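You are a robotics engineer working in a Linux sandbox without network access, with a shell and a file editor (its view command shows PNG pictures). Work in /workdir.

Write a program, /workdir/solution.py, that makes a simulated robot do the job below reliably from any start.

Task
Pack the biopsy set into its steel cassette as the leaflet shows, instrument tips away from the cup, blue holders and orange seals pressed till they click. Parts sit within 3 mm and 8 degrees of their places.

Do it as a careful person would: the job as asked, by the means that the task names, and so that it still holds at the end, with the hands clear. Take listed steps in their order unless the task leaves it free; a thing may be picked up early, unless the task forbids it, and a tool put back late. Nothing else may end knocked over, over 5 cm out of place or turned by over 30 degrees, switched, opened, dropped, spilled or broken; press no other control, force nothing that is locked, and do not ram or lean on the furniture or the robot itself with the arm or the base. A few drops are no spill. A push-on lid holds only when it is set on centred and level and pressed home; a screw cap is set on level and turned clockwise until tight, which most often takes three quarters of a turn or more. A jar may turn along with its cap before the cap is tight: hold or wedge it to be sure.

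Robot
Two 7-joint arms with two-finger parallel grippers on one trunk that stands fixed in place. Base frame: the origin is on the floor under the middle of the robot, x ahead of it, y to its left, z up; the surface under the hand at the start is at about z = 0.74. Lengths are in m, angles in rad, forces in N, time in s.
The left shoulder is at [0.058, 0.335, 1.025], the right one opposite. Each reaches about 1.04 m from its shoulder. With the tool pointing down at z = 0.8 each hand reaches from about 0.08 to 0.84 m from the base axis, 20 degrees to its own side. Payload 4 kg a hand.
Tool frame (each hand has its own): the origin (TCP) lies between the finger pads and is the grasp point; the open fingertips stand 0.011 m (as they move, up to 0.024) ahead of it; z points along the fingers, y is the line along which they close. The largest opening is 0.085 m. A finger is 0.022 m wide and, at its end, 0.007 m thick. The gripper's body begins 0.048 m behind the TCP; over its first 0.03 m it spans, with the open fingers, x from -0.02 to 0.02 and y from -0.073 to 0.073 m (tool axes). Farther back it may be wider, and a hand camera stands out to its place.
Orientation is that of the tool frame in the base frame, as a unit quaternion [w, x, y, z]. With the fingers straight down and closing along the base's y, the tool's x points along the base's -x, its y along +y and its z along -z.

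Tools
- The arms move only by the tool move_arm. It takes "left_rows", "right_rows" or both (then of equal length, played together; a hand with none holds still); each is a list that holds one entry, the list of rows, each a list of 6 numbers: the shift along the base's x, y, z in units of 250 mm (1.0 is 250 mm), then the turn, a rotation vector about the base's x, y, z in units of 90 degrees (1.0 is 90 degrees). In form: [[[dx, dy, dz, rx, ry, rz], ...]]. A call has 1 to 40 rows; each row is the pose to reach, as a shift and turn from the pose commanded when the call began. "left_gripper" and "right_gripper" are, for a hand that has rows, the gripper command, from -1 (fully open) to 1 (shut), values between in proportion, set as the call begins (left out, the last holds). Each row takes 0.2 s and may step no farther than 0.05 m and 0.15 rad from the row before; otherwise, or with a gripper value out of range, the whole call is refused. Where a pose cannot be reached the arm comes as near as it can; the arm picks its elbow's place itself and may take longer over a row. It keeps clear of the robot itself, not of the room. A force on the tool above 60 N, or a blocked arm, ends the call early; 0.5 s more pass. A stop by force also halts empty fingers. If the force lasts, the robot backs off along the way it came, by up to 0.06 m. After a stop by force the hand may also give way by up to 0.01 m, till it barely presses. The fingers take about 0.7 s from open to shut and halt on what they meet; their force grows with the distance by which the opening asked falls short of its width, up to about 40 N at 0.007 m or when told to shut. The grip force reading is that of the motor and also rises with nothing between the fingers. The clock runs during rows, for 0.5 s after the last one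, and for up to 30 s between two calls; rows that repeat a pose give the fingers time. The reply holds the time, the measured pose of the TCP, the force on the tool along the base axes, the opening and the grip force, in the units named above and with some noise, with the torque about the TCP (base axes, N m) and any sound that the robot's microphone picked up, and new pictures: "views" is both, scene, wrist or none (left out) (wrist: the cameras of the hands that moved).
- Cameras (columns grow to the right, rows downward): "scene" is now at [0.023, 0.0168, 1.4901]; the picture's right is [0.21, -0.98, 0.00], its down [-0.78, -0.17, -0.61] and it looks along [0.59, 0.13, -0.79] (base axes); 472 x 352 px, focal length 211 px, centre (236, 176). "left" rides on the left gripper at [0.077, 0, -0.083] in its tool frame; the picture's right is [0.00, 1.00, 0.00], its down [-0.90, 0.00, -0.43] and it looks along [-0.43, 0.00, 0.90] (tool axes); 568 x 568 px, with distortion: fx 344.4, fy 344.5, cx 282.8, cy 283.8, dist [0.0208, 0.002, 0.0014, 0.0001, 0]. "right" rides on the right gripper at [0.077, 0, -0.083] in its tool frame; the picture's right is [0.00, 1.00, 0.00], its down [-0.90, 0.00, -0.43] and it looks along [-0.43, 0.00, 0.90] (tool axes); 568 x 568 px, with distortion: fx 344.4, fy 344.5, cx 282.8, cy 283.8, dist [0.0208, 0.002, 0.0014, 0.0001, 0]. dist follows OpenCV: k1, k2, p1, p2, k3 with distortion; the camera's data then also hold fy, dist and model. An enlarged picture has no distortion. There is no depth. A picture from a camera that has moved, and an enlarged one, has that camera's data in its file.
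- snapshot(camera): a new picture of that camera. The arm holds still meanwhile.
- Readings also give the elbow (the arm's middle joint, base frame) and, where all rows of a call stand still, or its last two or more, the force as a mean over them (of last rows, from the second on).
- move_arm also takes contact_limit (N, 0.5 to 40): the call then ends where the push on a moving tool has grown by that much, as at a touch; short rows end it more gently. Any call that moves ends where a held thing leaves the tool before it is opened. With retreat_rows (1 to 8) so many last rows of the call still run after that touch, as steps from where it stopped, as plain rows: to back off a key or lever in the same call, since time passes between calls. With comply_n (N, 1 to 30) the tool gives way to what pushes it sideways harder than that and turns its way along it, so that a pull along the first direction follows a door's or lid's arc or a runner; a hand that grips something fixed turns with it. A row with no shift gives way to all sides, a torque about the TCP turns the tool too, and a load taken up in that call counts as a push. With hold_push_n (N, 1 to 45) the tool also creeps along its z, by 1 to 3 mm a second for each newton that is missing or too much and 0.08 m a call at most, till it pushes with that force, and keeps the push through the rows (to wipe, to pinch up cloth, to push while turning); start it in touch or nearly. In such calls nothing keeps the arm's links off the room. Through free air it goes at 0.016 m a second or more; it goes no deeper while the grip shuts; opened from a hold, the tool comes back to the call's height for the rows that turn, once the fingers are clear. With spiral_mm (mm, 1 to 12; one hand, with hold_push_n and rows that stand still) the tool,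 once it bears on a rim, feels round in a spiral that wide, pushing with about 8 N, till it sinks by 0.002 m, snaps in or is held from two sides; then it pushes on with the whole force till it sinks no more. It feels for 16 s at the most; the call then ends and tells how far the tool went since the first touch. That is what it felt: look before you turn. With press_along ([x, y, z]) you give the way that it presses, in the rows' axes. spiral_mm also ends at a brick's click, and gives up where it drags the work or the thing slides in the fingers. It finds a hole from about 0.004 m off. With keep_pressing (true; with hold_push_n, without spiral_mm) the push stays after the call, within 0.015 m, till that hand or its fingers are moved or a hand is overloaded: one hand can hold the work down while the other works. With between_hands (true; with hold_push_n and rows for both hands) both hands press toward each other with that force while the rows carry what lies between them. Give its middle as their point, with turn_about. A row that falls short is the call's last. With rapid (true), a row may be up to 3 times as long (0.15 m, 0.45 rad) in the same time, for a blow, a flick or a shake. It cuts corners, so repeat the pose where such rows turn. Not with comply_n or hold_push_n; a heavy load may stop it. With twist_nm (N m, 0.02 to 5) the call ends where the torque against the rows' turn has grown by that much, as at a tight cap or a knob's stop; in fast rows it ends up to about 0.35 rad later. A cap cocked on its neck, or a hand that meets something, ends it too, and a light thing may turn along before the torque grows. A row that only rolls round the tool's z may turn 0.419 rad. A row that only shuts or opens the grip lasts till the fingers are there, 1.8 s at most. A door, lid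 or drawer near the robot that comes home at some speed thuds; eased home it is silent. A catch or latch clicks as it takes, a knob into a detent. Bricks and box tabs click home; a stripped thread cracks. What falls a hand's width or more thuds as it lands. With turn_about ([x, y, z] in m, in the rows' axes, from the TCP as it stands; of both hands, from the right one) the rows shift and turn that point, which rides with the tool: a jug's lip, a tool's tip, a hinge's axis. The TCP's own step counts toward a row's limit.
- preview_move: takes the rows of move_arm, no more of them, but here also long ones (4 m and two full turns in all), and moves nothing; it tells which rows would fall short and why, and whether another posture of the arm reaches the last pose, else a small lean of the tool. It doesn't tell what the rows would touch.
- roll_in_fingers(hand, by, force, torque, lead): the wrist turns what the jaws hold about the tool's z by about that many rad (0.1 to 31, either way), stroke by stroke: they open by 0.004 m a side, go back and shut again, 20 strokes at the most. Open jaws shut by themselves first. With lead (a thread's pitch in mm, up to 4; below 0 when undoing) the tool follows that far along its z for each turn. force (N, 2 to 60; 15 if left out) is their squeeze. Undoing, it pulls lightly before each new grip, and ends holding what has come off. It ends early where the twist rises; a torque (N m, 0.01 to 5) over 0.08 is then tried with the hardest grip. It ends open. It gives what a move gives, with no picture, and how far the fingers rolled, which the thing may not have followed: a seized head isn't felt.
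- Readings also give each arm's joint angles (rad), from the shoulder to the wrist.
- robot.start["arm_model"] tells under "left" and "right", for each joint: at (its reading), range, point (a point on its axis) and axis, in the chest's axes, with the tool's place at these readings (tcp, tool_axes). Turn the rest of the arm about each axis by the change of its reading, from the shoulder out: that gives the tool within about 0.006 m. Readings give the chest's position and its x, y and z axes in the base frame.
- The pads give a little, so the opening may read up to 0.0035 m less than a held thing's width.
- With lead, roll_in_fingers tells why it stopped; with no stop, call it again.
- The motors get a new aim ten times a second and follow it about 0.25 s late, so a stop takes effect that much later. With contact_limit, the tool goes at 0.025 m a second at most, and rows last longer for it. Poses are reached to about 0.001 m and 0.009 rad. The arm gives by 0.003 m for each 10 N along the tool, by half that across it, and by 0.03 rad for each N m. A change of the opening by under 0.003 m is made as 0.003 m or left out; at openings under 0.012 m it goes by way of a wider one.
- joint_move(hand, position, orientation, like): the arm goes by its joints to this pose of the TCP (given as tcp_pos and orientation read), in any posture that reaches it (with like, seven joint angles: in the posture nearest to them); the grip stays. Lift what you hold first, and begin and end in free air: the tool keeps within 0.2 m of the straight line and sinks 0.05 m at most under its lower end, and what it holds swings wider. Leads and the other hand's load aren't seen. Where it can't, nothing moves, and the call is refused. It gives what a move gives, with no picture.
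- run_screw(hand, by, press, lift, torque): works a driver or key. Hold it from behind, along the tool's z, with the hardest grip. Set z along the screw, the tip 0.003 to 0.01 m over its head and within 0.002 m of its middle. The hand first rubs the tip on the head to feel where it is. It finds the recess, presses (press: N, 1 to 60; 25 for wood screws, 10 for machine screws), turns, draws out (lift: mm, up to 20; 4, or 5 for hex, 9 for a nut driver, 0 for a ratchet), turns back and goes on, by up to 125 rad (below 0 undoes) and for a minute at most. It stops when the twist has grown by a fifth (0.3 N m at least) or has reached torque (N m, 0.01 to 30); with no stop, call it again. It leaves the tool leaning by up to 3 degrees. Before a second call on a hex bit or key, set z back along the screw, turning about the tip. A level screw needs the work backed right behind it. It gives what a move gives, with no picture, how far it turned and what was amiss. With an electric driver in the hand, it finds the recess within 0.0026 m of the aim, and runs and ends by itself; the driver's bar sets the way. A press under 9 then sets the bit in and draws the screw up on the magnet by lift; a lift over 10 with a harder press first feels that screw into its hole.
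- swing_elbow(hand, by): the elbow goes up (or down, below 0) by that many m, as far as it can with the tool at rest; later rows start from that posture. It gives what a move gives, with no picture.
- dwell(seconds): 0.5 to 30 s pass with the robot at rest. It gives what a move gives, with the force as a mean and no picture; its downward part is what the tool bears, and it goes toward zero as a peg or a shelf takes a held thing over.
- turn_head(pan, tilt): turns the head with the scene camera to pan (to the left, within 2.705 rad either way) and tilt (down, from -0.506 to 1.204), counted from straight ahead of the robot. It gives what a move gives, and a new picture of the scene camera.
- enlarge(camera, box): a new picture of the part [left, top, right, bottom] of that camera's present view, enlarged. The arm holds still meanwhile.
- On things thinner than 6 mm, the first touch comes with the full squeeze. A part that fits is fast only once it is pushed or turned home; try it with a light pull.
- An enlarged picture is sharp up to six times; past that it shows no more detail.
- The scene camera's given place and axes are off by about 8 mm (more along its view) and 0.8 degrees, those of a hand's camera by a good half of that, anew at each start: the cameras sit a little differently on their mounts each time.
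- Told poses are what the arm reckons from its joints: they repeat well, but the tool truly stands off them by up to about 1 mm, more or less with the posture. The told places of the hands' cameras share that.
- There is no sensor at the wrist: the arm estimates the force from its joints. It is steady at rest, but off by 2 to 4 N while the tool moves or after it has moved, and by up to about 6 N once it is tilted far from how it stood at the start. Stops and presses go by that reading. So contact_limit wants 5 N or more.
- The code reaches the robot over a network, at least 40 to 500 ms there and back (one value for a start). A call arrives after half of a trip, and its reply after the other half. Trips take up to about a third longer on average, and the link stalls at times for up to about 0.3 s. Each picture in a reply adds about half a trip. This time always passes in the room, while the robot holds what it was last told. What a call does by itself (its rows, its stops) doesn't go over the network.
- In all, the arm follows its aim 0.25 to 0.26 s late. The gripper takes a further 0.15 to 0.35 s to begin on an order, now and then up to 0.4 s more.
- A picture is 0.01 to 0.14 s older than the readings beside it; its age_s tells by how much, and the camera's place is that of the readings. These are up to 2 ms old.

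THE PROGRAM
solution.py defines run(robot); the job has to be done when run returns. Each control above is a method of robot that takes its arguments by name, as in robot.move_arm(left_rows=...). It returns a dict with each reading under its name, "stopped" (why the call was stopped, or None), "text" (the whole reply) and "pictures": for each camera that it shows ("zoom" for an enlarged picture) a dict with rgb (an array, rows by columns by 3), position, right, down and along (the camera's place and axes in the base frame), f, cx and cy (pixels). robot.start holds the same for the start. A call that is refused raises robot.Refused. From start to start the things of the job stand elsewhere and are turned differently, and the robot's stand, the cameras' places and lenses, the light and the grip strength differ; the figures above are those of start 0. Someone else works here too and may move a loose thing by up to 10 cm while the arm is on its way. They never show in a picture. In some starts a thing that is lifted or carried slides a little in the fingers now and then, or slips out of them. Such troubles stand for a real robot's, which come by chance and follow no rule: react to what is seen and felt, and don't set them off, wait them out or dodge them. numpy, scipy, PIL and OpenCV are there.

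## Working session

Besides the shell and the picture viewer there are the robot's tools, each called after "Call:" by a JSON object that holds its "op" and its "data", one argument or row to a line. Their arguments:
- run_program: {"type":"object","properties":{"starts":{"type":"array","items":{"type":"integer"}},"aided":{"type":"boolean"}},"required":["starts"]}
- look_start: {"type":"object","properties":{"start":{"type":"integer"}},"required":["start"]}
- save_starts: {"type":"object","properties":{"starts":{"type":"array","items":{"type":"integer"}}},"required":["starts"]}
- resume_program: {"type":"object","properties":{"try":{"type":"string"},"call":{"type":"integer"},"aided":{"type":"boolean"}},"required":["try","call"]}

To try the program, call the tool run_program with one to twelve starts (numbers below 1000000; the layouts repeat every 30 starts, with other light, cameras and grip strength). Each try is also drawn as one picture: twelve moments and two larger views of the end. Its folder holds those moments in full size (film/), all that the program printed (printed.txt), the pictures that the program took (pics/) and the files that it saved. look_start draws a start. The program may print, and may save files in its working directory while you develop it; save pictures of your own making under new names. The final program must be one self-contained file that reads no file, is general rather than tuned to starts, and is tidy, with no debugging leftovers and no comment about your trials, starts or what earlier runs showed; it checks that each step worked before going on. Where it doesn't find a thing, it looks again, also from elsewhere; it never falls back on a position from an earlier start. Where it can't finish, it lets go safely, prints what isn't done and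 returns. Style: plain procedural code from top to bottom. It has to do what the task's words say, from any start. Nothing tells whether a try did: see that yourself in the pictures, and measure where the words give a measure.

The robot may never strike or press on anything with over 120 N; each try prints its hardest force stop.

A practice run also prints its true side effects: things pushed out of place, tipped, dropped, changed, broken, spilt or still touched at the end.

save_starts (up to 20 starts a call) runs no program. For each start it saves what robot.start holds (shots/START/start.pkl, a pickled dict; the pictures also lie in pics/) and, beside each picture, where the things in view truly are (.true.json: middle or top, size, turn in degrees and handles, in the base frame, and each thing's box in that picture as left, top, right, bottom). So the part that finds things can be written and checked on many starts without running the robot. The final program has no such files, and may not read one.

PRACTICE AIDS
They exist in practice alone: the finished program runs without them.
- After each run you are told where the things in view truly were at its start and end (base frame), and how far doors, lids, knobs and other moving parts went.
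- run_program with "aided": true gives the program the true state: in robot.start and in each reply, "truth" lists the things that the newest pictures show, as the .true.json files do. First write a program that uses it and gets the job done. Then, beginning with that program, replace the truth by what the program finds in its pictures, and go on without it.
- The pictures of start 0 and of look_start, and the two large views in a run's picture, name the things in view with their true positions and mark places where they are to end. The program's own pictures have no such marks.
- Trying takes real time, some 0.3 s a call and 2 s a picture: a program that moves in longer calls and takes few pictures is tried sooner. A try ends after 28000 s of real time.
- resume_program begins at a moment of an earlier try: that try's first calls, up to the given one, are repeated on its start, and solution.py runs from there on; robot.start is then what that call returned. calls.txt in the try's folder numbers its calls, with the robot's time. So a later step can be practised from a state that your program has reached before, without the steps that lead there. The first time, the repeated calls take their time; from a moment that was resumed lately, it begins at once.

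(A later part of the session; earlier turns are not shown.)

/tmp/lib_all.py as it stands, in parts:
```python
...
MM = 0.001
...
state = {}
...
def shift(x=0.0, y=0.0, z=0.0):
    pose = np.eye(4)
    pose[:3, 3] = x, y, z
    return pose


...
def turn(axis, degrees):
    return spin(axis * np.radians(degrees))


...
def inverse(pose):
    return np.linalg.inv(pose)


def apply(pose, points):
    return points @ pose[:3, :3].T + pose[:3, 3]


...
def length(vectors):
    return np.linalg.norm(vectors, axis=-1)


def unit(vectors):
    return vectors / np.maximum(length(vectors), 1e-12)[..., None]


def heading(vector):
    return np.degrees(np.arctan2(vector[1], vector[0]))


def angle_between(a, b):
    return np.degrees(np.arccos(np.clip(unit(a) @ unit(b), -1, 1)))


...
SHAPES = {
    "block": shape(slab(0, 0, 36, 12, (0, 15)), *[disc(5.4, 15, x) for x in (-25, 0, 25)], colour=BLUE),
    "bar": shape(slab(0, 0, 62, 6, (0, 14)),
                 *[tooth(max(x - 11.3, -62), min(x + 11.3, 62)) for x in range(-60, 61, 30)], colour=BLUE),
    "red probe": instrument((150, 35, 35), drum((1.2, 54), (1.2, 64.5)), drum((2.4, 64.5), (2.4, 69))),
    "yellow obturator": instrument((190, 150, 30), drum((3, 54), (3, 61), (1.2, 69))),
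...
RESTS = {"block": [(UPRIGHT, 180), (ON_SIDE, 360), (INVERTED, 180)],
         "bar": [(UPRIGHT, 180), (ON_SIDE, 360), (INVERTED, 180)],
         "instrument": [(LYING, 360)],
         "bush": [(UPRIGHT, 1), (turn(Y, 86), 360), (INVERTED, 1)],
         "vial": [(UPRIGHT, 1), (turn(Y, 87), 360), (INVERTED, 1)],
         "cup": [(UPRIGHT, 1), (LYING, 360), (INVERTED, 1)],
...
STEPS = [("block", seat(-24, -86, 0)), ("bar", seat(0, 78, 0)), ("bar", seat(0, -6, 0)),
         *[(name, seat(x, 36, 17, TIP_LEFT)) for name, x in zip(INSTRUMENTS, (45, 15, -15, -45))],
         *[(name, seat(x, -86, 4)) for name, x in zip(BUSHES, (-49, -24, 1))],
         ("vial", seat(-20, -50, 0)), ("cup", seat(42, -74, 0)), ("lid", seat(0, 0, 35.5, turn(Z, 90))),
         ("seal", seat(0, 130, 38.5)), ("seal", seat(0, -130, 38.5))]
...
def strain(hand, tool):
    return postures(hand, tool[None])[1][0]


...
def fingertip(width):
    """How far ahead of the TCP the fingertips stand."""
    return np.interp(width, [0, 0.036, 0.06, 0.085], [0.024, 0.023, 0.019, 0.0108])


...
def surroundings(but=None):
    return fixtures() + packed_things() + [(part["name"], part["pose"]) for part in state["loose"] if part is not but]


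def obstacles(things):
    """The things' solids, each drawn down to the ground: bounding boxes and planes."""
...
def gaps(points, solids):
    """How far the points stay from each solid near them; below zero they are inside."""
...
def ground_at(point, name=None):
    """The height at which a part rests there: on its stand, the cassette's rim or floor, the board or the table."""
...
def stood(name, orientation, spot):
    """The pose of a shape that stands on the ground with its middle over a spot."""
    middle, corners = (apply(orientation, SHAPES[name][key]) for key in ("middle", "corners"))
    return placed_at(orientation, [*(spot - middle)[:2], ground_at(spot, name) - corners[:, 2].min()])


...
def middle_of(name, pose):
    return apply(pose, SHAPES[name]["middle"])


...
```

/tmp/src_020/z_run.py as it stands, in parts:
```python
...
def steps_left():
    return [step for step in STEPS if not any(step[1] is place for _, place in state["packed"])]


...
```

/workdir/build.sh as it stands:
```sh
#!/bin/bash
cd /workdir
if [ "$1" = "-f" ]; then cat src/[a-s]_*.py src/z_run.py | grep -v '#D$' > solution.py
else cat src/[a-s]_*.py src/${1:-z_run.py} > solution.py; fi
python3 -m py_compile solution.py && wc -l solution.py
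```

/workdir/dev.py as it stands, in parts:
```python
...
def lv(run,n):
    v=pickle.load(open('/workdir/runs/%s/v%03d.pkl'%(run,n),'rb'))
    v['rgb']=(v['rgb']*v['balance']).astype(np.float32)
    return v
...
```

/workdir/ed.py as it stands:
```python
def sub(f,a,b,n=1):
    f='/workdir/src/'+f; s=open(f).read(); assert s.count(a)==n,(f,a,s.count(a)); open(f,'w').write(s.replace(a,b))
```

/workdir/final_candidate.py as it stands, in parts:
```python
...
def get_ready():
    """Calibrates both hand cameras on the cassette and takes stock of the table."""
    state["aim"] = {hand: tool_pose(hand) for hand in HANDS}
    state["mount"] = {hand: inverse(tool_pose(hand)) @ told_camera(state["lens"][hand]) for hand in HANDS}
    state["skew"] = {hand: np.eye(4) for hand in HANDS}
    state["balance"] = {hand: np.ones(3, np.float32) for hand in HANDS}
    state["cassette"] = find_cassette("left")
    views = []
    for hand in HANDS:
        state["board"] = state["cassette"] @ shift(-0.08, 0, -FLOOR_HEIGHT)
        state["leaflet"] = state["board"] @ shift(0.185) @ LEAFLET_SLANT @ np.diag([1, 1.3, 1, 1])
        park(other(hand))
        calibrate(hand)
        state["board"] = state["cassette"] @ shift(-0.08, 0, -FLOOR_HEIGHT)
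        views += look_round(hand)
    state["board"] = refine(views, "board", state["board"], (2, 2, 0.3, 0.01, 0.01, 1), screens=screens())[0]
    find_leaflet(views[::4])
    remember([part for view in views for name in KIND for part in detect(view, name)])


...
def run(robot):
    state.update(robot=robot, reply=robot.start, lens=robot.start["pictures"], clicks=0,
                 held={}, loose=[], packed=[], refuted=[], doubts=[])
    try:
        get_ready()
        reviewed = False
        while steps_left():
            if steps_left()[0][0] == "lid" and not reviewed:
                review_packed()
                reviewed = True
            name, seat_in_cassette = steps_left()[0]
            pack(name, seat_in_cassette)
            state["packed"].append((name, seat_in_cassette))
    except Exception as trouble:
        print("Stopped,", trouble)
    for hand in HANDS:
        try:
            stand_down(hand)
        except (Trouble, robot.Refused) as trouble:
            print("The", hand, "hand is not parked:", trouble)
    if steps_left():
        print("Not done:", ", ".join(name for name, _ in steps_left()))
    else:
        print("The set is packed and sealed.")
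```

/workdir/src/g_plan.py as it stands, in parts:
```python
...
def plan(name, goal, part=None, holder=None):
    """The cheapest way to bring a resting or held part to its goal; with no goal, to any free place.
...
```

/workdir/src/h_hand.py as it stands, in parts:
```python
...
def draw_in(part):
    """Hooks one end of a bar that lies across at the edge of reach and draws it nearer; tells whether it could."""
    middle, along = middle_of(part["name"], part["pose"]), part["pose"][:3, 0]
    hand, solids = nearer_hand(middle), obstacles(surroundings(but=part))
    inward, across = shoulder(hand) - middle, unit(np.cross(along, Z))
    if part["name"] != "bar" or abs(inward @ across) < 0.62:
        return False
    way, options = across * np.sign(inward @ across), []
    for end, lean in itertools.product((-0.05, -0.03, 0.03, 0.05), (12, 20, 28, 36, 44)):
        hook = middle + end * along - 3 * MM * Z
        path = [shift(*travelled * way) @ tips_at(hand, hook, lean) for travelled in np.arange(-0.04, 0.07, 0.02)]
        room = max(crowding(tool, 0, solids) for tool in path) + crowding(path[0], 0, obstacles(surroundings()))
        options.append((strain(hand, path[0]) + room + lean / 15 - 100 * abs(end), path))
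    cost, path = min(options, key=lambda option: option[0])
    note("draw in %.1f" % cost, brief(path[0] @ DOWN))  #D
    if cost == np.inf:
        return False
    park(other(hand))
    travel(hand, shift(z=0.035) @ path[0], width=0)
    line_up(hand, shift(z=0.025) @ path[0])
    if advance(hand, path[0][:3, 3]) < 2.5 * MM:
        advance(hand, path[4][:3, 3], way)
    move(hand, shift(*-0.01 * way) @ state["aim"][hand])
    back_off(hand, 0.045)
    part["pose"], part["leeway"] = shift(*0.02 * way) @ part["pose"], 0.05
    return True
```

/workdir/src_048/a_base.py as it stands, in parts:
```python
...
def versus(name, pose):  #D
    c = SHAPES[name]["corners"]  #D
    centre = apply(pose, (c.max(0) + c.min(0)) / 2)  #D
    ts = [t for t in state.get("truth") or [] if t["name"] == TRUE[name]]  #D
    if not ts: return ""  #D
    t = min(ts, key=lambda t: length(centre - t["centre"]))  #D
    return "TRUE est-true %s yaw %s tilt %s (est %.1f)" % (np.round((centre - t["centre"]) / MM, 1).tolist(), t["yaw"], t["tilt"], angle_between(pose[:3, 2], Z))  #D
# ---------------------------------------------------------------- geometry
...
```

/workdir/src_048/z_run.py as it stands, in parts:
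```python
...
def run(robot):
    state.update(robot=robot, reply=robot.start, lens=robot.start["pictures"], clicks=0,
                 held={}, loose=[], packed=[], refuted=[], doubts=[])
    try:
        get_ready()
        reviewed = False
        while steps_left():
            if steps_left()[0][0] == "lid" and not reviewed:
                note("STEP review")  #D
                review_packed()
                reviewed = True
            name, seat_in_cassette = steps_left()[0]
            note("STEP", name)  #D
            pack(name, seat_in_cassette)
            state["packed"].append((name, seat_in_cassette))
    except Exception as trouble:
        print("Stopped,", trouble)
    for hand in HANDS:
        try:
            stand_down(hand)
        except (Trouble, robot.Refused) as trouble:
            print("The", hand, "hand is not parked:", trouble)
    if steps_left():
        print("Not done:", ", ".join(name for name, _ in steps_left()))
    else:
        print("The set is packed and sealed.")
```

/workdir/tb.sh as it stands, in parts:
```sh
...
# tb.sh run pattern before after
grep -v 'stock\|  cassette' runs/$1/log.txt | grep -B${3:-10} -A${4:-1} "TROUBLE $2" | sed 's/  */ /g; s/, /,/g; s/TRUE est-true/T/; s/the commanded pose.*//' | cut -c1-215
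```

```bash
cd /workdir && sed -n '1,/^def remember/p' src/e_see.py | sed -n '/^def ground_at/,$p'
```

```text
def ground_at(point, name=None):
    """The height at which a part rests there: on its stand, the cassette's rim or floor, the board or the table."""
    x, y, _ = apply(inverse(state["board"]), point) / MM
    if name in INSTRUMENTS and abs(x + 74) < 15 and abs(y - 221) < 60:
        level = 17.7
    elif name == "lid" and abs(x + 83) < 40 and abs(y) < 40:
        level = 16
    elif abs(x - 80) < 70 and abs(y) < 115:
        level = 47.5 if name == "lid" else 12
    else:
        level = 8 if abs(x) < 170 and abs(y) < 290 else 0
    return state["board"][2, 3] + level * MM


def stood(name, orientation, spot):
    """The pose of a shape that stands on the ground with its middle over a spot."""
    middle, corners = (apply(orientation, SHAPES[name][key]) for key in ("middle", "corners"))
    return placed_at(orientation, [*(spot - middle)[:2], ground_at(spot, name) - corners[:, 2].min()])


def stood_in_line(view, name, orientation, pixel):
    """The same, with its middle on the ray through a pixel."""
    pose = stood(name, orientation, cast(view, pixel, state["board"][2, 3] + 15 * MM)[0])
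    return stood(name, orientation, cast(view, pixel, apply(pose, SHAPES[name]["middle"])[2])[0])


def raised(view, name, pose, rise):
    """A pose moved along the line of sight until it is higher by so much."""
    ray = view["camera"][:3, 3] - middle_of(name, pose)
    return shift(*ray / ray[2] * rise) @ pose


def edge_field(view, plane, half, pixel):
    """The strength and direction of the edges on a plane, as two channels of the doubled angle."""
    image = np.log(cv2.GaussianBlur(rectify(view, view["rgb"], plane, half, pixel), (0, 0), 0.7) + 25)
    slope = (cv2.Sobel(image, cv2.CV_32F, 1, 0) + 1j * cv2.Sobel(image, cv2.CV_32F, 0, 1)) / 8
    field = (slope ** 2).sum(axis=2) / ((np.abs(slope) ** 2).sum(axis=2) + 0.025 ** 2)
    return np.float32(np.dstack([field.real, field.imag]))


def scan(view, name, pixel, orientations, reach):
    """Slides a shape's outline about a pixel in each orientation. Returns scores and poses, best first."""
    level = shift(*cast(view, pixel, state["board"][2, 3] + 8 * MM)[0])
    cell = np.clip(SHAPES[name]["size"] / 110, 0.7 * MM, 2 * MM)
    radius, leeway = int((0.62 * SHAPES[name]["size"] + 16 * MM) / cell), int(reach / cell)
    field = edge_field(view, level, (radius + leeway) * cell, cell)
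    results = []
    for orientation in orientations:
        points, directions = outline(view, name, stood_in_line(view, name, orientation, pixel))
        a, b = ((cast(view, project(view, p), level[2, 3]) - level[:3, 3]) / cell
                for p in (points, points + MM * directions))
        doubled = 2 * np.arctan2((b - a)[:, 1], (b - a)[:, 0])
        cells = np.clip(a[:, :2].round().astype(int) + radius, 0, 2 * radius)
        kernel = np.zeros((2 * radius + 1, 2 * radius + 1, 2), np.float32)
        np.add.at(kernel, (cells[:, 1], cells[:, 0]), -np.c_[np.cos(doubled), np.sin(doubled)] / len(points))
        _, score, _, (u, v) = cv2.minMaxLoc(cv2.matchTemplate(field, kernel, cv2.TM_CCORR))
        spot = apply(level, np.array([u - leeway, v - leeway, 0]) * cell)
        results.append((score, stood_in_line(view, name, orientation, project(view, spot))))
    return sorted(results, key=lambda result: -result[0])


def coloured_spots(view, name):
    """The pixels at which a part's colour gathers in a patch of about its size."""
    middle = cast(view, [len(view["rgb"]) / 2] * 2, state["board"][2, 3] + 15 * MM)[0]
    scale = pixel_size(view, middle)
    small = cv2.resize(view["rgb"], None, fx=0.5, fy=0.5, interpolation=cv2.INTER_AREA)
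    like = likeness(small, SHAPES[name]["colour"])
    sigma = np.ptp(SHAPES[name]["solids"][0]["corners"], axis=0).max() / 4 / (2 * scale)
    gathered = cv2.GaussianBlur(like, (0, 0), sigma) - cv2.GaussianBlur(like, (0, 0), 2.5 * sigma)
    peaks = (gathered >= cv2.dilate(gathered, np.ones((2 * int(1.5 * sigma) + 3,) * 2))) & (gathered > 0.025)
    pixels = (np.argwhere(peaks)[np.argsort(-gathered[peaks]), ::-1] * 2 + 0.5).reshape(-1, 2)
    spots = cast(view, pixels, middle[2])
    along = apply(inverse(state["board"]), spots)[:, 0]
    covers = screens() if name in GREY else [("leaflet", state["leaflet"])]
    on_table = (along > -0.215) & (along < 0.37) & in_sight(view, spots, covers)
    return pixels[on_table][:14 if name in GREY else 6]


def middle_of(name, pose):
    return apply(pose, SHAPES[name]["middle"])


def core(name, pose):
    """Points inside the coloured solid of a part."""
    return apply(pose, 0.8 * SHAPES[name]["solids"][0]["edges"][:, 0] + 0.2 * SHAPES[name]["middle"])


def overlap(first, second):
    """Whether two things, each a name and a pose, claim the same room."""
    gap = cKDTree(core(*first)).query(core(*second))[0].min()
    return gap < 2.5 * MM or length(middle_of(*first) - middle_of(*second)) < 11 * MM


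def possible(name, pose, solids):
    """Whether a part could be there: on the table, and inside no fixture and no packed part."""
    upper = core(name, pose)
    upper = upper[upper[:, 2] >= np.percentile(upper[:, 2], 75)]
    return (apply(inverse(state["board"]), middle_of(name, pose))[0] > -0.212 and gaps(upper, solids).min() > -0.5 * MM
            and not any(overlap((name, pose), thing) for thing in packed_things() if thing[0] == name))


def screens():
    return [thing for thing in fixtures() if thing[0] in ("walls", "leaflet")]


def fit_loose(views, name, pose):
    """Fits a part. A wrong colour counts against the fit, and so does a pose that other things mimic easily."""
    tilt = 7 if name in ("bar", "block") else 4
    pose, quality = refine(views, name, pose, (5, 5, 3, tilt, tilt, 5), screens=screens())
    quality *= min(1, 0.4 + max(colour_match(view, name, pose) for view in views))
    part = {"name": name, "pose": pose, "quality": quality}
    lying_cup = name == "cup" and pose[2, 2] < 0.5 and (len(views) == 1 or in_cassette(part))
    if lying_cup or (name != "bar" and pose[2, 2] < -0.7):
        part["quality"] *= 0.8
    return part


def guess_poses(view, name, any_way_up):
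    """Level poses on the ground in which a part would explain a patch of its colour, the likeliest first."""
    size = SHAPES[name]["size"]
    step, guesses = int(np.clip(0.6 / size, 3, 15)), []
    for pixel in coloured_spots(view, name):
        for rest, period in RESTS[KIND[name]][:3 if any_way_up else 1 if name == "cup" else 2]:
            orientations = [turn(Z, yaw) @ rest for yaw in range(0, period, step)]
            ranked = scan(view, name, pixel, orientations, 0.2 * size + 6 * MM)
            ranked = [r for r in ranked if r[0] > 0.55 * ranked[0][0]]
            while ranked:
                guesses.append(ranked[0])
                ranked = [r for r in ranked if angle_between(r[1][:3, 2], ranked[0][1][:3, 2]) > 65]
    return [pose for score, pose in sorted(guesses, key=lambda guess: -guess[0])
            if score > 0.2 and colour_match(view, name, pose) > 0.15]


def detect(view, name, astray=False):
    """All that looks like this part in a view; one that has gone astray may be any way up or on top of things."""
    solids = obstacles(fixtures() + packed_things())
    rises = (0, 0.02, 0.04) if astray and name not in GREY else (0,)
    poses = [raised(view, name, pose, rise) for pose in guess_poses(view, name, astray) for rise in rises]
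    found = [fit_loose([view], name, pose) for pose in poses if possible(name, pose, solids)]
    return [part for part in found if part["quality"] > 0.3 and possible(name, part["pose"], solids)]


def steps_left():
    return [step for step in STEPS if not any(np.array_equal(step[1], place) for _, place in state["packed"])]


def count_loose(name):
    """How many parts of this name are not yet packed."""
    return [step[0] for step in steps_left()].count(name)


def in_cassette(part):
    x, y, _ = np.abs(apply(inverse(state["cassette"]), middle_of(part["name"], part["pose"])))
    return x < 0.08 and y < 0.145


def is_refuted(part):
    name = part["name"]
    return any(old["name"] == name and length(middle_of(name, old["pose"]) - middle_of(name, part["pose"])) < 10 * MM
               and part["quality"] < old["quality"] + 0.1 for old in state["refuted"])


def remember(found):
```

```bash
cd /workdir && cat > mc3.py <<'E'
# planner + draw_in coverage for bars: mc3.py N
import sys,re,os
os.environ['OMP_NUM_THREADS']='1'; os.environ['OPENBLAS_NUM_THREADS']='1'
import dev
from dev import *
from multiprocessing import Pool
dev.note=lambda *w:None
base=lv('049_start29',33)['state']
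def leaning():
    out=[]
    for R in sorted(glob.glob('runs/04*')):
        if not os.path.exists(R+'/log.txt'): continue
        pl=None
        for l in open(R+'/log.txt'):
            if 'plan bar' in l and '| take' in l[:50]: pl=1
            m=re.search(r'photo (\d+)',l)
            if m and pl:
                pl=None; v=lv(R[5:],int(m.group(1))); s=v['state']
                p=min((p for p in s['loose'] if p['name']=='bar'),key=lambda p:length(middle_of('bar',p['pose'])-v['tool'][:3,3]))
                rel=inverse(s['board'])@p['pose']
                if all(np.abs(rel-o)[:3,3].max()>0.006 for _,o in out): out.append((R[5:],rel))
    return out
def job(a):
    seed,tag,rel=a
    import copy
    state.clear(); state.update(copy.deepcopy(base)); state['doubts']=[]; state['held']={}
    rng=np.random.default_rng(seed)
    bx,by=(rng.choice([.635,.685]),rng.choice([-.1,-.05,0,.05,.1]))
    T=shift(bx-.635,by+.05)
    for k in('board','cassette','leaflet'): state[k]=T@state[k]
    state['loose']=[]
    solids=obstacles([t for t in surroundings() if t[0]!='table'])
    if rel is None:
        while True:
            rest=RESTS['bar'][int(rng.random()<.8)][0]
            spot=apply(state['board'],np.array([rng.uniform(.08,.26),rng.uniform(.15,.42),0]))
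            pose=stood('bar',turn(Z,rng.choice([90,270])+rng.normal(0,25))@rest,spot)
            pts=apply(pose,SHAPES['bar']['edges'][:,0])
            if np.ptp([ground_at(p) for p in pts[::20]])>0: continue
            pts[:,2]+=MM
            if gaps(pts,solids).min()>0.5*MM: break
    else: pose=state['board']@rel
    part={'name':'bar','pose':pose,'quality':1}; state['loose']=[part]
    goal=state['cassette']@STEPS[1][1]
    desc='%s board %.3f %.2f bar %s yaw %.0f tilt %.0f:'%(tag,bx,by,np.round(apply(inverse(state['board']),middle_of('bar',pose))/MM).astype(int).tolist(),heading(pose[:3,0]),angle_between(pose[:3,2],Z))
    res=[]
    for k in range(3):
        st=plan('bar',goal,part); res.append(st[0][0] if st else 'none')
        if res[-1]=='pick': break
        seen=[]
        for f in('park','travel','line_up','move','back_off'): setattr(dev,f,lambda *a,**k:None)
        dev.advance=lambda hand,p,way=-Z:(seen.append((p,way)),0)[1]
        dev.line_up=lambda hand,t:seen.append(t)
        p0=part['pose']
        if not dev.draw_in(part): res.append('nodraw'); break
        tip=apply(shift(z=-.025)@seen[0],np.array([-11*MM,0,fingertip(0)])); way=seen[-1][1]
        mid=middle_of('bar',p0); e=(tip-mid)@p0[:3,0]; c=mid-np.sign(e)*0.03*p0[:3,0]
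        ang=np.sign(np.cross(e*p0[:3,0],way)[2])*np.degrees(np.arctan2(0.05,abs(e)+0.03))
        part['pose']=shift(*c)@turn(Z,ang)@shift(*-c)@p0
        pts=apply(part['pose'],SHAPES['bar']['edges'][:,0])+MM*Z
        res.append('draw'+('!' if gaps(pts,solids).min()<0 else ''))
    return desc,' '.join(res)
if __name__=='__main__':
    N=int(sys.argv[1])
    jobs=[(s,'-',None) for s in range(N)]+[(i*10+s,R,rel) for i,(R,rel) in enumerate(leaning()) if rel[0,3]>0.08 for s in range(3)]
    with Pool(2) as P, open('/tmp/mc3.txt','w') as f:
        for d,r in P.imap(job,jobs): print(d,r,file=f,flush=True)
E
time timeout 570 python3 mc3.py 200; cut -d: -f2 /tmp/mc3.txt | sort | uniq -c; grep -v ": pick$" /tmp/mc3.txt | grep -v "draw pick$"; grep -v "^-" /tmp/mc3.txt | grep -v ": pick$"
```

```text
      3  none draw none draw pick
     47  none draw pick
      5  none draw pinch draw pick
      3  none draw pinch draw! pick
      1  none draw! none nodraw
      1  none nodraw
    127  pick
      1  pinch draw none draw pinch draw
     64  pinch draw pick
      3  pinch draw pinch draw pick
      1  pinch draw pinch draw! pick
      1  pinch draw! pick
- board 0.685 0.10 bar [180, 249, 6] yaw 90 tilt 90: none draw! none nodraw
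- board 0.635 -0.05 bar [259, 288, 6] yaw -138 tilt 90: pinch draw none draw pinch draw
- board 0.635 0.05 bar [211, 268, 7] yaw -121 tilt 0: pinch draw pinch draw! pick
- board 0.685 -0.10 bar [183, 192, 6] yaw 91 tilt 90: none nodraw
- board 0.685 0.00 bar [174, 308, 6] yaw 106 tilt 90: pinch draw! pick
- board 0.685 0.10 bar [224, 304, 6] yaw -92 tilt 90: none draw pinch draw! pick
049_start29 board 0.685 0.10 bar [203, 307, 6] yaw 87 tilt 90: none draw pinch draw! pick
049_start29 board 0.685 0.10 bar [203, 307, 6] yaw 87 tilt 90: none draw pinch draw! pick
049_start29 board 0.635 -0.10 bar [203, 307, 6] yaw 87 tilt 90: none draw pick
049_start29 board 0.685 0.10 bar [203, 307, 6] yaw 87 tilt 90: none draw pinch draw! pick
049_start29 board 0.685 0.10 bar [203, 307, 6] yaw 87 tilt 90: none draw pinch draw! pick
real	2m49.864s
user	5m24.024s
sys	0m7.514s
```

```bash
cd /workdir && python3 - <<'E'
from ed import sub
sub('h_hand.py','''        options.append((strain(hand, path[0]) + room + lean / 15 - 100 * abs(end), path))
''','''        leverage = 2 * abs(end) + end * along @ unit(inward)
        options.append((strain(hand, path[0]) + room + lean / 15 - 60 * leverage, path))
''')
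s=open('src/z_run.py').read()
open('src/t_far.py','w').write(s.replace('packed=[]','packed=list(STEPS[:2])').replace('while steps_left():','while steps_left()[0][0] == "bar":'))
E
./build.sh t_far.py
```

```text
1896 solution.py
```

Call:
{"op": "resume_program", "data": {
  "try": "048_start29",
  "call": 265,
  "aided": true
}}

```text
start 29: the program ran to its end; ended at 502 s after 0 calls; force stops 0; side effects: none; picture: runs/051_start29/film.png
truly, at the start (base frame, m): ball probe middle [0.568, 0.154, 0.765], turned 180.0 degrees; blunt obturator middle [0.568, 0.222, 0.765], turned 180.0 degrees; tissue tamper middle [0.568, 0.12, 0.765], turned 180.0 degrees; depth gauge middle [0.567, 0.189, 0.765], turned -180.0 degrees; white guide bush middle [0.66, -0.275, 0.762], turned -90.0 degrees; black guide bush middle [0.721, -0.355, 0.746], turned -13.0 degrees; pink guide bush middle [0.433, -0.355, 0.754], turned -69.0 degrees; small steel cup middle [0.903, -0.294, 0.754], turned -101.0 degrees; steam indicator vial middle [0.584, -0.441, 0.756], turned -125.0 degrees; cassette lid middle [0.552, -0.05, 0.766], turned -90.0 degrees; notched silicone bar middle [0.842, 0.256, 0.746], turned 177.0 degrees; notched silicone bar middle [0.703, 0.288, 0.746], turned -63.0 degrees; silicone guide block middle [0.745, -0.305, 0.755], turned -90.0 degrees; tamper seal middle [0.755, -0.417, 0.748], turned 149.0 degrees; tamper seal middle [0.71, -0.444, 0.748], turned -114.0 degrees; biopsy set board middle [0.635, -0.05, 0.755], turned -90.0 degrees
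truly, at the end (base frame, m): ball probe middle [0.568, 0.154, 0.765], turned 180.0 degrees; blunt obturator middle [0.568, 0.222, 0.765], turned -180.0 degrees; tissue tamper middle [0.568, 0.12, 0.765], turned -180.0 degrees; depth gauge middle [0.568, 0.189, 0.765], turned -180.0 degrees; white guide bush middle [0.66, -0.275, 0.762], turned -90.0 degrees; pink guide bush middle [0.433, -0.355, 0.754], turned -69.0 degrees; small steel cup middle [0.903, -0.294, 0.754], turned -101.0 degrees; cassette lid middle [0.552, -0.05, 0.766], turned -90.0 degrees; notched silicone bar middle [0.851, 0.256, 0.746], turned 171.0 degrees; notched silicone bar middle [0.715, 0.028, 0.764], turned -90.0 degrees; silicone guide block middle [0.691, -0.136, 0.76], turned -90.0 degrees
Stopped, 'left'
Not done: bar, purple gauge, green tamper, yellow obturator, red probe, white bush, black bush, pink bush, vial, cup, lid, seal, seal
```

```bash
cd /workdir && sed -i 's/lens=robot.start\["pictures"\]/lens={h: robot.snapshot(camera=h)["pictures"][h] for h in HANDS}/' src/t_far.py && ./build.sh t_far.py
```

```text
1896 solution.py
```

Call:
{"op": "resume_program", "data": {
  "try": "048_start29",
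  "call": 265,
  "aided": true
}}

```text
start 29: the program ran to its end; ended at 502 s after 2 calls; force stops 0; side effects: none; picture: runs/052_start29/film.png
truly, at the start (base frame, m): ball probe middle [0.568, 0.154, 0.765], turned 180.0 degrees; blunt obturator middle [0.568, 0.222, 0.765], turned 180.0 degrees; tissue tamper middle [0.568, 0.12, 0.765], turned 180.0 degrees; depth gauge middle [0.567, 0.189, 0.765], turned -180.0 degrees; white guide bush middle [0.66, -0.275, 0.762], turned -90.0 degrees; black guide bush middle [0.721, -0.355, 0.746], turned -13.0 degrees; pink guide bush middle [0.433, -0.355, 0.754], turned -69.0 degrees; small steel cup middle [0.903, -0.294, 0.754], turned -101.0 degrees; steam indicator vial middle [0.584, -0.441, 0.756], turned -125.0 degrees; cassette lid middle [0.552, -0.05, 0.766], turned -90.0 degrees; notched silicone bar middle [0.842, 0.256, 0.746], turned 177.0 degrees; notched silicone bar middle [0.703, 0.288, 0.746], turned -63.0 degrees; silicone guide block middle [0.745, -0.305, 0.755], turned -90.0 degrees; tamper seal middle [0.755, -0.417, 0.748], turned 149.0 degrees; tamper seal middle [0.71, -0.444, 0.748], turned -114.0 degrees; biopsy set board middle [0.635, -0.05, 0.755], turned -90.0 degrees
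truly, at the end (base frame, m): ball probe middle [0.568, 0.154, 0.765], turned 180.0 degrees; blunt obturator middle [0.568, 0.222, 0.765], turned -180.0 degrees; tissue tamper middle [0.568, 0.12, 0.765], turned -180.0 degrees; depth gauge middle [0.568, 0.189, 0.765], turned -180.0 degrees; pink guide bush middle [0.433, -0.355, 0.754], turned -69.0 degrees; small steel cup middle [0.903, -0.294, 0.754], turned -101.0 degrees; cassette lid middle [0.552, -0.05, 0.766], turned -90.0 degrees; notched silicone bar middle [0.851, 0.256, 0.746], turned 171.0 degrees; notched silicone bar middle [0.715, 0.028, 0.764], turned -90.0 degrees; silicone guide block middle [0.691, -0.136, 0.76], turned -90.0 degrees
Stopped, 'cassette'
Not done: bar, purple gauge, green tamper, yellow obturator, red probe, white bush, black bush, pink bush, vial, cup, lid, seal, seal
```

```bash
cd /workdir && sed -i 's/packed=list(STEPS\[:2\])/packed=[]/; s/^    views = \[\]$/    views = []; state["packed"] = list(STEPS[:2])/' src/t_far.py && grep -n "packed" src/t_far.py && ./build.sh t_far.py
```

```text
10:    views = []; state["packed"] = list(STEPS[:2])
41:                 held={}, loose=[], packed=[], refuted=[], doubts=[])
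48:                review_packed()
53:            state["packed"].append((name, seat_in_cassette))
64:        print("The set is packed and sealed.")
1896 solution.py
```

Call:
{"op": "resume_program", "data": {
  "try": "048_start29",
  "call": 265,
  "aided": true
}}

```text
start 29: the program ran to its end; ended at 1033 s after 272 calls; force stops 0; side effects: none; picture: runs/053_start29/film.png
truly, at the start (base frame, m): ball probe middle [0.568, 0.154, 0.765], turned 180.0 degrees; blunt obturator middle [0.568, 0.222, 0.765], turned 180.0 degrees; tissue tamper middle [0.568, 0.12, 0.765], turned 180.0 degrees; depth gauge middle [0.567, 0.189, 0.765], turned -180.0 degrees; white guide bush middle [0.66, -0.275, 0.762], turned -90.0 degrees; black guide bush middle [0.721, -0.355, 0.746], turned -13.0 degrees; pink guide bush middle [0.433, -0.355, 0.754], turned -69.0 degrees; small steel cup middle [0.903, -0.294, 0.754], turned -101.0 degrees; steam indicator vial middle [0.584, -0.441, 0.756], turned -125.0 degrees; cassette lid middle [0.552, -0.05, 0.766], turned -90.0 degrees; notched silicone bar middle [0.842, 0.256, 0.746], turned 177.0 degrees; notched silicone bar middle [0.703, 0.288, 0.746], turned -63.0 degrees; silicone guide block middle [0.745, -0.305, 0.755], turned -90.0 degrees; tamper seal middle [0.755, -0.417, 0.748], turned 149.0 degrees; tamper seal middle [0.71, -0.444, 0.748], turned -114.0 degrees; biopsy set board middle [0.635, -0.05, 0.755], turned -90.0 degrees
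truly, at the end (base frame, m): ball probe middle [0.568, 0.154, 0.765], turned 180.0 degrees; blunt obturator middle [0.568, 0.222, 0.765], turned -180.0 degrees; tissue tamper middle [0.568, 0.12, 0.765], turned -180.0 degrees; depth gauge middle [0.568, 0.189, 0.765], turned -180.0 degrees; pink guide bush middle [0.433, -0.355, 0.754], turned -69.0 degrees; small steel cup middle [0.903, -0.294, 0.754], turned -101.0 degrees; cassette lid middle [0.552, -0.05, 0.766], turned -90.0 degrees; notched silicone bar middle [0.691, 0.326, 0.746], turned 45.0 degrees; notched silicone bar middle [0.715, 0.028, 0.764], turned -90.0 degrees; silicone guide block middle [0.691, -0.136, 0.76], turned -90.0 degrees
Mishap with the bar: it is no longer there
Mishap with the bar: it is no longer there
Mishap with the bar: it is no longer there
Mishap with the bar: it is no longer there
Stopped, bar: it is no longer there
Not done: bar, purple gauge, green tamper, yellow obturator, red probe, white bush, black bush, pink bush, vial, cup, lid, seal, seal
```

```bash
cd /workdir && grep -v 'stock\|  cassette' runs/053_start29/log.txt | sed 's/  */ /g; s/, /,/g; s/TRUE est-true/T/; s/stops so far: 1//; s/the commanded pose.*//' | awk '/STEP bar/{n++} n>=1' > /tmp/l.txt; head -42 /tmp/l.txt | cut -c1-250; echo ...; tail -n +43 /tmp/l.txt | grep -v " [rl] \[" | cut -c1-250
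```

```text
 615.8 46 STEP bar
 649.0 46 r [360.1,-520.6,1030.3] [1.3,4.6,-31.8] err [0.1,-0.6,0.3] F [0.5,2.1,0.4] w 0.0851 0.1
 653.6 46 l [796.1,207.2,934.3] [-1.4,-17.7,-9.6] err [-0.0,-0.1,-1.3] F [1.3,0.0,-1.8] w 0.0851 0.1
 654.9 46 photo 26 left
 656.8 46 l [717.3,322.8,931.7] [0.2,-22.8,-1.3] err [-0.7,0.3,-0.1] F [-0.7,0.7,-0.7] w 0.0851 0.1
 658.0 46 photo 27 left
 658.0 49 examine bar 0.89/0 0.89/1 [840.5,257.4,745.8] [73.6,62.6,62.4] T [0.9,-0.4,-0.2] yaw 171.0 tilt 90 (est 90.2)
 658.0 49 settled [840.5,257.4,745.8] [73.6,62.6,62.4] T [0.9,-0.4,-0.2] yaw 171.0 tilt 90 (est 90.2)
 658.0 52 draw in -3.7 [893.3,299.3,769.2] [-0.5,-28.0,-2.1]
 666.6 52 l [892.7,299.1,803.7] [-0.1,-27.7,-2.0] err [-0.6,-0.2,-0.5] F [0.3,0.4,-0.9] w 0.0 33.8
 667.8 52 l [892.9,299.5,793.9] [-0.1,-27.7,-2.0] err [-0.4,0.2,-0.3] F [1.3,2.8,-1.3] w 0.0 33.6
 668.9 52 l [892.9,299.5,794.1] [-0.2,-28.1,-1.9] err [-0.7,0.3,-0.3] F [-0.6,1.0,0.2] w 0.0 33.5
 670.1 52 l [893.8,299.4,793.6] [-0.7,-28.0,-2.3] err [-0.1,0.2,-0.8] F [0.3,0.3,-3.6] w 0.0 33.8
 671.2 52 l [893.8,299.4,793.9] [-0.8,-28.1,-2.3] err [0.2,0.3,-0.9] F [0.3,0.5,-3.7] w 0.0 33.5
 673.9 52 l [893.0,299.3,769.2] [-0.7,-28.0,-2.3] err [-0.6,0.2,-0.9] F [-1.2,0.3,-2.0] w 0.0 33.8
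 680.1 52 l [814.5,311.9,769.8] [-0.8,-28.1,-2.3] err [-0.4,0.1,-0.3] F [1.8,0.4,-1.4] w 0.0 34.1
 680.8 52 l [824.1,311.2,769.8] [-0.8,-28.0,-2.3] err [-0.7,1.0,-0.3] F [-0.5,1.2,-1.9] w 0.0 33.5
 682.6 52 l [823.6,311.8,815.0] [-0.7,-27.7,-2.3] err [-0.5,0.6,0.2] F [0.0,-0.9,-2.1] w 0.0 33.7
 684.6 52 l [775.1,211.7,942.6] [-1.2,-18.1,-9.6] err [0.3,-0.7,-0.1] F [-1.0,-0.2,-0.8] w 0.0848 0.1
 685.8 52 photo 28 left
 688.5 52 l [695.5,325.7,938.2] [-0.1,-22.8,-0.8] err [0.1,-0.7,-0.7] F [-0.8,-0.5,-2.2] w 0.0848 0.0
 689.7 52 photo 29 left
 689.7 56 examine bar 0.01/0 0.03/1 [838.3,258.7,742.6] [-52.7,-61.5,55.4] T [-96.8,-35.8,-0.9] yaw 177.0 tilt 90 (est 77.2)
 698.2 58 l [720.5,265.2,1002.0] [-0.6,-18.1,-5.9] err [0.3,-0.0,-0.7] F [-0.7,1.1,-1.9] w 0.0848 0.0
 699.5 58 photo 30 left
 703.7 61 l [779.7,254.5,931.0] [-1.0,-23.0,-6.2] err [0.0,0.3,-0.7] F [0.7,-1.0,-2.7] w 0.0848 0.0
 705.0 61 photo 31 left
 706.8 61 l [857.7,352.7,927.7] [0.7,-28.1,1.2] err [-0.1,0.3,-1.1] F [-0.5,0.4,-1.9] w 0.0848 0.0
 708.1 61 photo 32 left
 708.1 64 examine bar 0.87/0 0.87/1 [913.0,297.0,745.5] [70.2,67.2,67.6] T [0.5,0.5,-0.4] yaw 177.0 tilt 90 (est 89.7)
 708.1 64 settled [913.0,297.0,745.5] [70.2,67.2,67.6] T [0.5,0.5,-0.4] yaw 177.0 tilt 90 (est 89.7)
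 708.1 67 draw in -2.4 [953.3,344.8,767.5] [0.3,-44.0,0.7]
 716.6 67 l [953.9,344.5,801.7] [0.7,-44.0,1.1] err [0.6,-0.3,-0.8] F [-0.9,0.1,-3.5] w 0.0 27.3
 717.8 67 l [953.8,344.3,791.5] [0.7,-44.0,1.1] err [0.5,-0.5,-1.0] F [1.0,-0.2,-2.6] w 0.0 27.8
 718.9 67 l [953.7,344.6,792.6] [0.5,-44.0,0.6] err [0.6,-0.5,-0.4] F [1.2,-0.8,-1.2] w 0.0 27.1
 720.0 67 l [953.0,344.9,792.4] [0.1,-43.9,0.7] err [0.1,-0.4,-0.6] F [0.1,0.7,-1.2] w 0.0 27.3
 722.6 67 l [953.0,345.0,767.4] [0.1,-43.9,0.7] err [0.1,-0.3,-0.6] F [1.2,1.3,-1.1] w 0.0 26.9
 726.0 67 l [917.4,346.7,768.1] [0.1,-44.3,0.7] err [44.1,-2.0,0.1] F [0.2,0.6,0.8] w 0.0 26.9 stopped in row 15 (left hand): the force on the tool changed by as much as was asked; 
 727.5 67 l [927.5,345.0,767.3] [0.1,-44.3,0.8] err [0.1,-1.3,-0.8] F [-0.4,-0.3,-2.1] w 0.0 27.3
 729.4 67 l [926.9,344.0,811.3] [0.2,-44.0,0.7] err [-0.6,-1.0,-1.0] F [0.1,1.0,-1.3] w 0.0 27.2
 731.4 68 l [827.2,350.6,938.8] [0.1,-23.3,1.3] err [0.5,0.1,0.2] F [-0.8,-0.3,-1.4] w 0.0851 0.0
 732.7 68 photo 33 left
...
 736.4 68 photo 34 left
 736.4 71 examine bar 0.89/0 0.89/1 [905.2,294.1,745.5] [63.7,77.3,76.9] T [0.5,0.3,-0.5] yaw -170.0 tilt 90 (est 90.1)
 736.4 71 settled [905.2,294.1,745.5] [63.7,77.3,76.9] T [0.5,0.3,-0.5] yaw -170.0 tilt 90 (est 90.1)
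 736.4 74 draw in -3.7 [936.9,351.9,768.2] [0.2,-36.0,0.6]
 764.7 74 photo 35 left
 768.2 75 photo 36 left
 768.2 77 examine bar 0.84/0 0.84/1 [888.3,287.5,745.5] [50.5,92.5,92.4] T [1.0,-0.3,-0.5] yaw -147.0 tilt 90 (est 90.0)
 768.2 77 settled [888.3,287.5,745.5] [50.5,92.5,92.4] T [1.0,-0.3,-0.5] yaw -147.0 tilt 90 (est 90.0)
 768.2 80 plan bar 11.24 4 | pinch left g34 7.6 [863,340,771,-40,6,115] | meeting left g34 0.5 [546,34,903,-50,18,15] | take right g7 0.1 [507,-25,905,47,-3,22] | seat right g7 0.0 [712,-57,776,0,-16,-1]
 768.2 80 draw in -5.3 [899.4,355.0,768.7] [-0.0,-28.0,-0.1]
 796.6 80 photo 37 left
 799.7 80 photo 38 left
 799.7 83 examine bar 0.89/0 0.89/1 [870.2,272.2,745.6] [37.0,104.1,104.7] T [0.5,0.1,-0.3] yaw -129.0 tilt 90 (est 89.6)
 799.7 83 settled [870.2,272.2,745.6] [37.0,104.1,104.7] T [0.5,0.1,-0.3] yaw -129.0 tilt 90 (est 89.6)
 799.7 86 plan bar 4.01 4 | pick left g35 0.5 [835,316,767,-30,10,138] | meeting left g35 0.4 [544,33,903,-49,11,19] | take right g7 0.1 [507,-25,905,47,-3,22] | seat right g7 0.0 [712,-57,776,0,-16,-1]
 799.7 86 opens 8
 812.4 86 photo 39 left
 812.4 86 last look bar 0.93 0.98 [0.2,-0.1,0.1] [-0.0,-0.1,0.0] T [0.7,-0.0,-0.2] yaw -129.0 tilt 90 (est 89.6)
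 827.9 86 photo 40 left
 827.9 86 in hand bar 0.74 [0.2,-0.3,1.3] [0.0,0.1,0.1] T [-0.9,-1.2,-0.8] yaw 121.0 tilt 45 (est 45.2)
 833.4 86 photo 41 right
 833.4 86 last look bar 0.13 0.42 [-0.1,-0.3,0.3] [0.1,-0.1,0.2] T [-0.9,-1.5,-0.5] yaw 121.0 tilt 45 (est 45.2)
 833.4 86 TROUBLE bar it is no longer there
 833.4 87 plan bar 1.30 8 | place left g35 1.3 [691,274,756,19,19,-89]
 861.8 87 photo 42 left
 865.1 87 photo 43 left
 865.1 89 examine bar 0.85/0 0.85/1 [702.4,328.3,746.0] [69.4,-69.1,-68.9] T [-0.1,0.2,0.0] yaw 0.0 tilt 90 (est 90.1)
 865.1 89 settled [702.4,328.3,746.0] [69.4,-69.1,-68.9] T [-0.1,0.2,0.0] yaw 0.0 tilt 90 (est 90.1)
 865.1 93 plan bar 3.23 4 | pick left g38 0.1 [691,283,765,0,0,-90] | meeting left g38 0.0 [545,10,899,-60,0,0] | take right g6 0.0 [497,-17,910,30,-8,-2] | seat right g6 0.1 [715,-57,775,0,-8,-1]
 865.1 93 opens 8
 875.8 93 photo 44 left
 875.8 93 last look bar 0.92 0.97 [-0.3,-0.3,-0.1] [-0.0,-0.0,-0.0] T [-0.4,-0.0,-0.1] yaw 0.0 tilt 90 (est 90.1)
 891.2 93 photo 45 left
 891.2 93 in hand bar 0.64 [-0.4,-0.5,0.7] [-0.0,0.1,-0.1] T [-0.0,-0.5,-0.5] yaw 90.0 tilt 30 (est 30.2)
 896.7 93 photo 46 right
 896.7 93 last look bar 0.14 0.35 [-0.1,-0.4,-0.2] [-0.0,-0.1,0.1] T [-0.1,-1.0,-0.7] yaw 90.0 tilt 30 (est 30.2)
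 896.7 93 TROUBLE bar it is no longer there
 896.7 94 plan bar 0.87 9 | place left g38 0.9 [724,294,753,0,0,-45]
 922.4 94 photo 47 left
 925.7 94 photo 48 left
 925.7 97 examine bar 0.87/0 0.87/1 [701.6,333.1,746.3] [84.6,-35.5,-35.4] T [0.4,-0.0,0.4] yaw 45.0 tilt 90 (est 89.8)
 925.7 97 settled [701.6,333.1,746.3] [84.6,-35.5,-35.4] T [0.4,-0.0,0.4] yaw 45.0 tilt 90 (est 89.8)
 925.7 99 plan bar 3.19 4 | pick left g38 0.0 [725,293,765,0,0,-45] | meeting left g38 0.0 [545,10,899,-60,0,0] | take right g6 0.0 [497,-17,910,30,-8,-2] | seat right g6 0.1 [715,-57,775,0,-8,-1]
 925.7 99 opens 8
 935.4 99 photo 49 left
 935.4 100 last look bar 0.89 0.97 [0.3,-0.3,-0.2] [-0.0,-0.2,-0.0] T [0.7,-0.3,0.1] yaw 45.0 tilt 90 (est 89.9)
 950.0 100 photo 50 left
 950.0 100 in hand bar 0.64 [-0.6,-0.7,1.0] [0.1,0.0,-0.0] T [0.1,-0.1,-1.0] yaw 90.0 tilt 30 (est 30.1)
 955.5 100 photo 51 right
 955.5 100 last look bar 0.15 0.34 [-0.0,-0.4,-0.2] [-0.1,-0.0,0.1] T [0.1,-0.5,-1.2] yaw 90.0 tilt 30 (est 30.0)
 955.5 100 TROUBLE bar it is no longer there
 955.5 100 plan bar 0.87 9 | place left g38 0.9 [724,294,753,0,0,-45]
 981.3 101 photo 52 left
 984.6 101 photo 53 left
 984.6 103 examine bar 0.87/0 0.87/1 [700.2,333.2,745.4] [84.9,-35.2,-35.2] T [0.1,0.1,-0.6] yaw 45.0 tilt 90 (est 90.0)
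 984.6 103 settled [700.2,333.2,745.4] [84.9,-35.2,-35.2] T [0.1,0.1,-0.6] yaw 45.0 tilt 90 (est 90.0)
 984.6 106 plan bar 3.19 4 | pick left g38 0.0 [724,293,764,0,0,-45] | meeting left g38 0.0 [545,10,899,-60,0,0] | take right g6 0.0 [497,-17,910,30,-8,-2] | seat right g6 0.1 [715,-57,775,0,-8,-1]
 984.6 106 opens 8
 994.4 106 photo 54 left
 994.4 106 last look bar 0.92 0.97 [-0.1,-0.1,-0.1] [-0.0,-0.1,-0.1] T [-0.1,-0.0,-0.7] yaw 45.0 tilt 90 (est 90.0)
1005.1 106 photo 55 left
1005.1 107 in hand bar 0.62 [-0.5,-0.5,0.1] [0.1,0.1,-0.2] T [-0.2,0.0,-0.1] yaw 90.0 tilt 30 (est 30.0)
1010.6 107 photo 56 right
1010.6 107 last look bar 0.13 0.34 [-0.3,-1.1,-0.5] [0.0,-0.1,0.1] T [-0.5,-1.0,-0.6] yaw 90.0 tilt 30 (est 30.1)
1010.6 107 TROUBLE bar it is no longer there
1010.6 107 plan bar 0.87 9 | place left g38 0.9 [724,294,753,0,0,-45]
```

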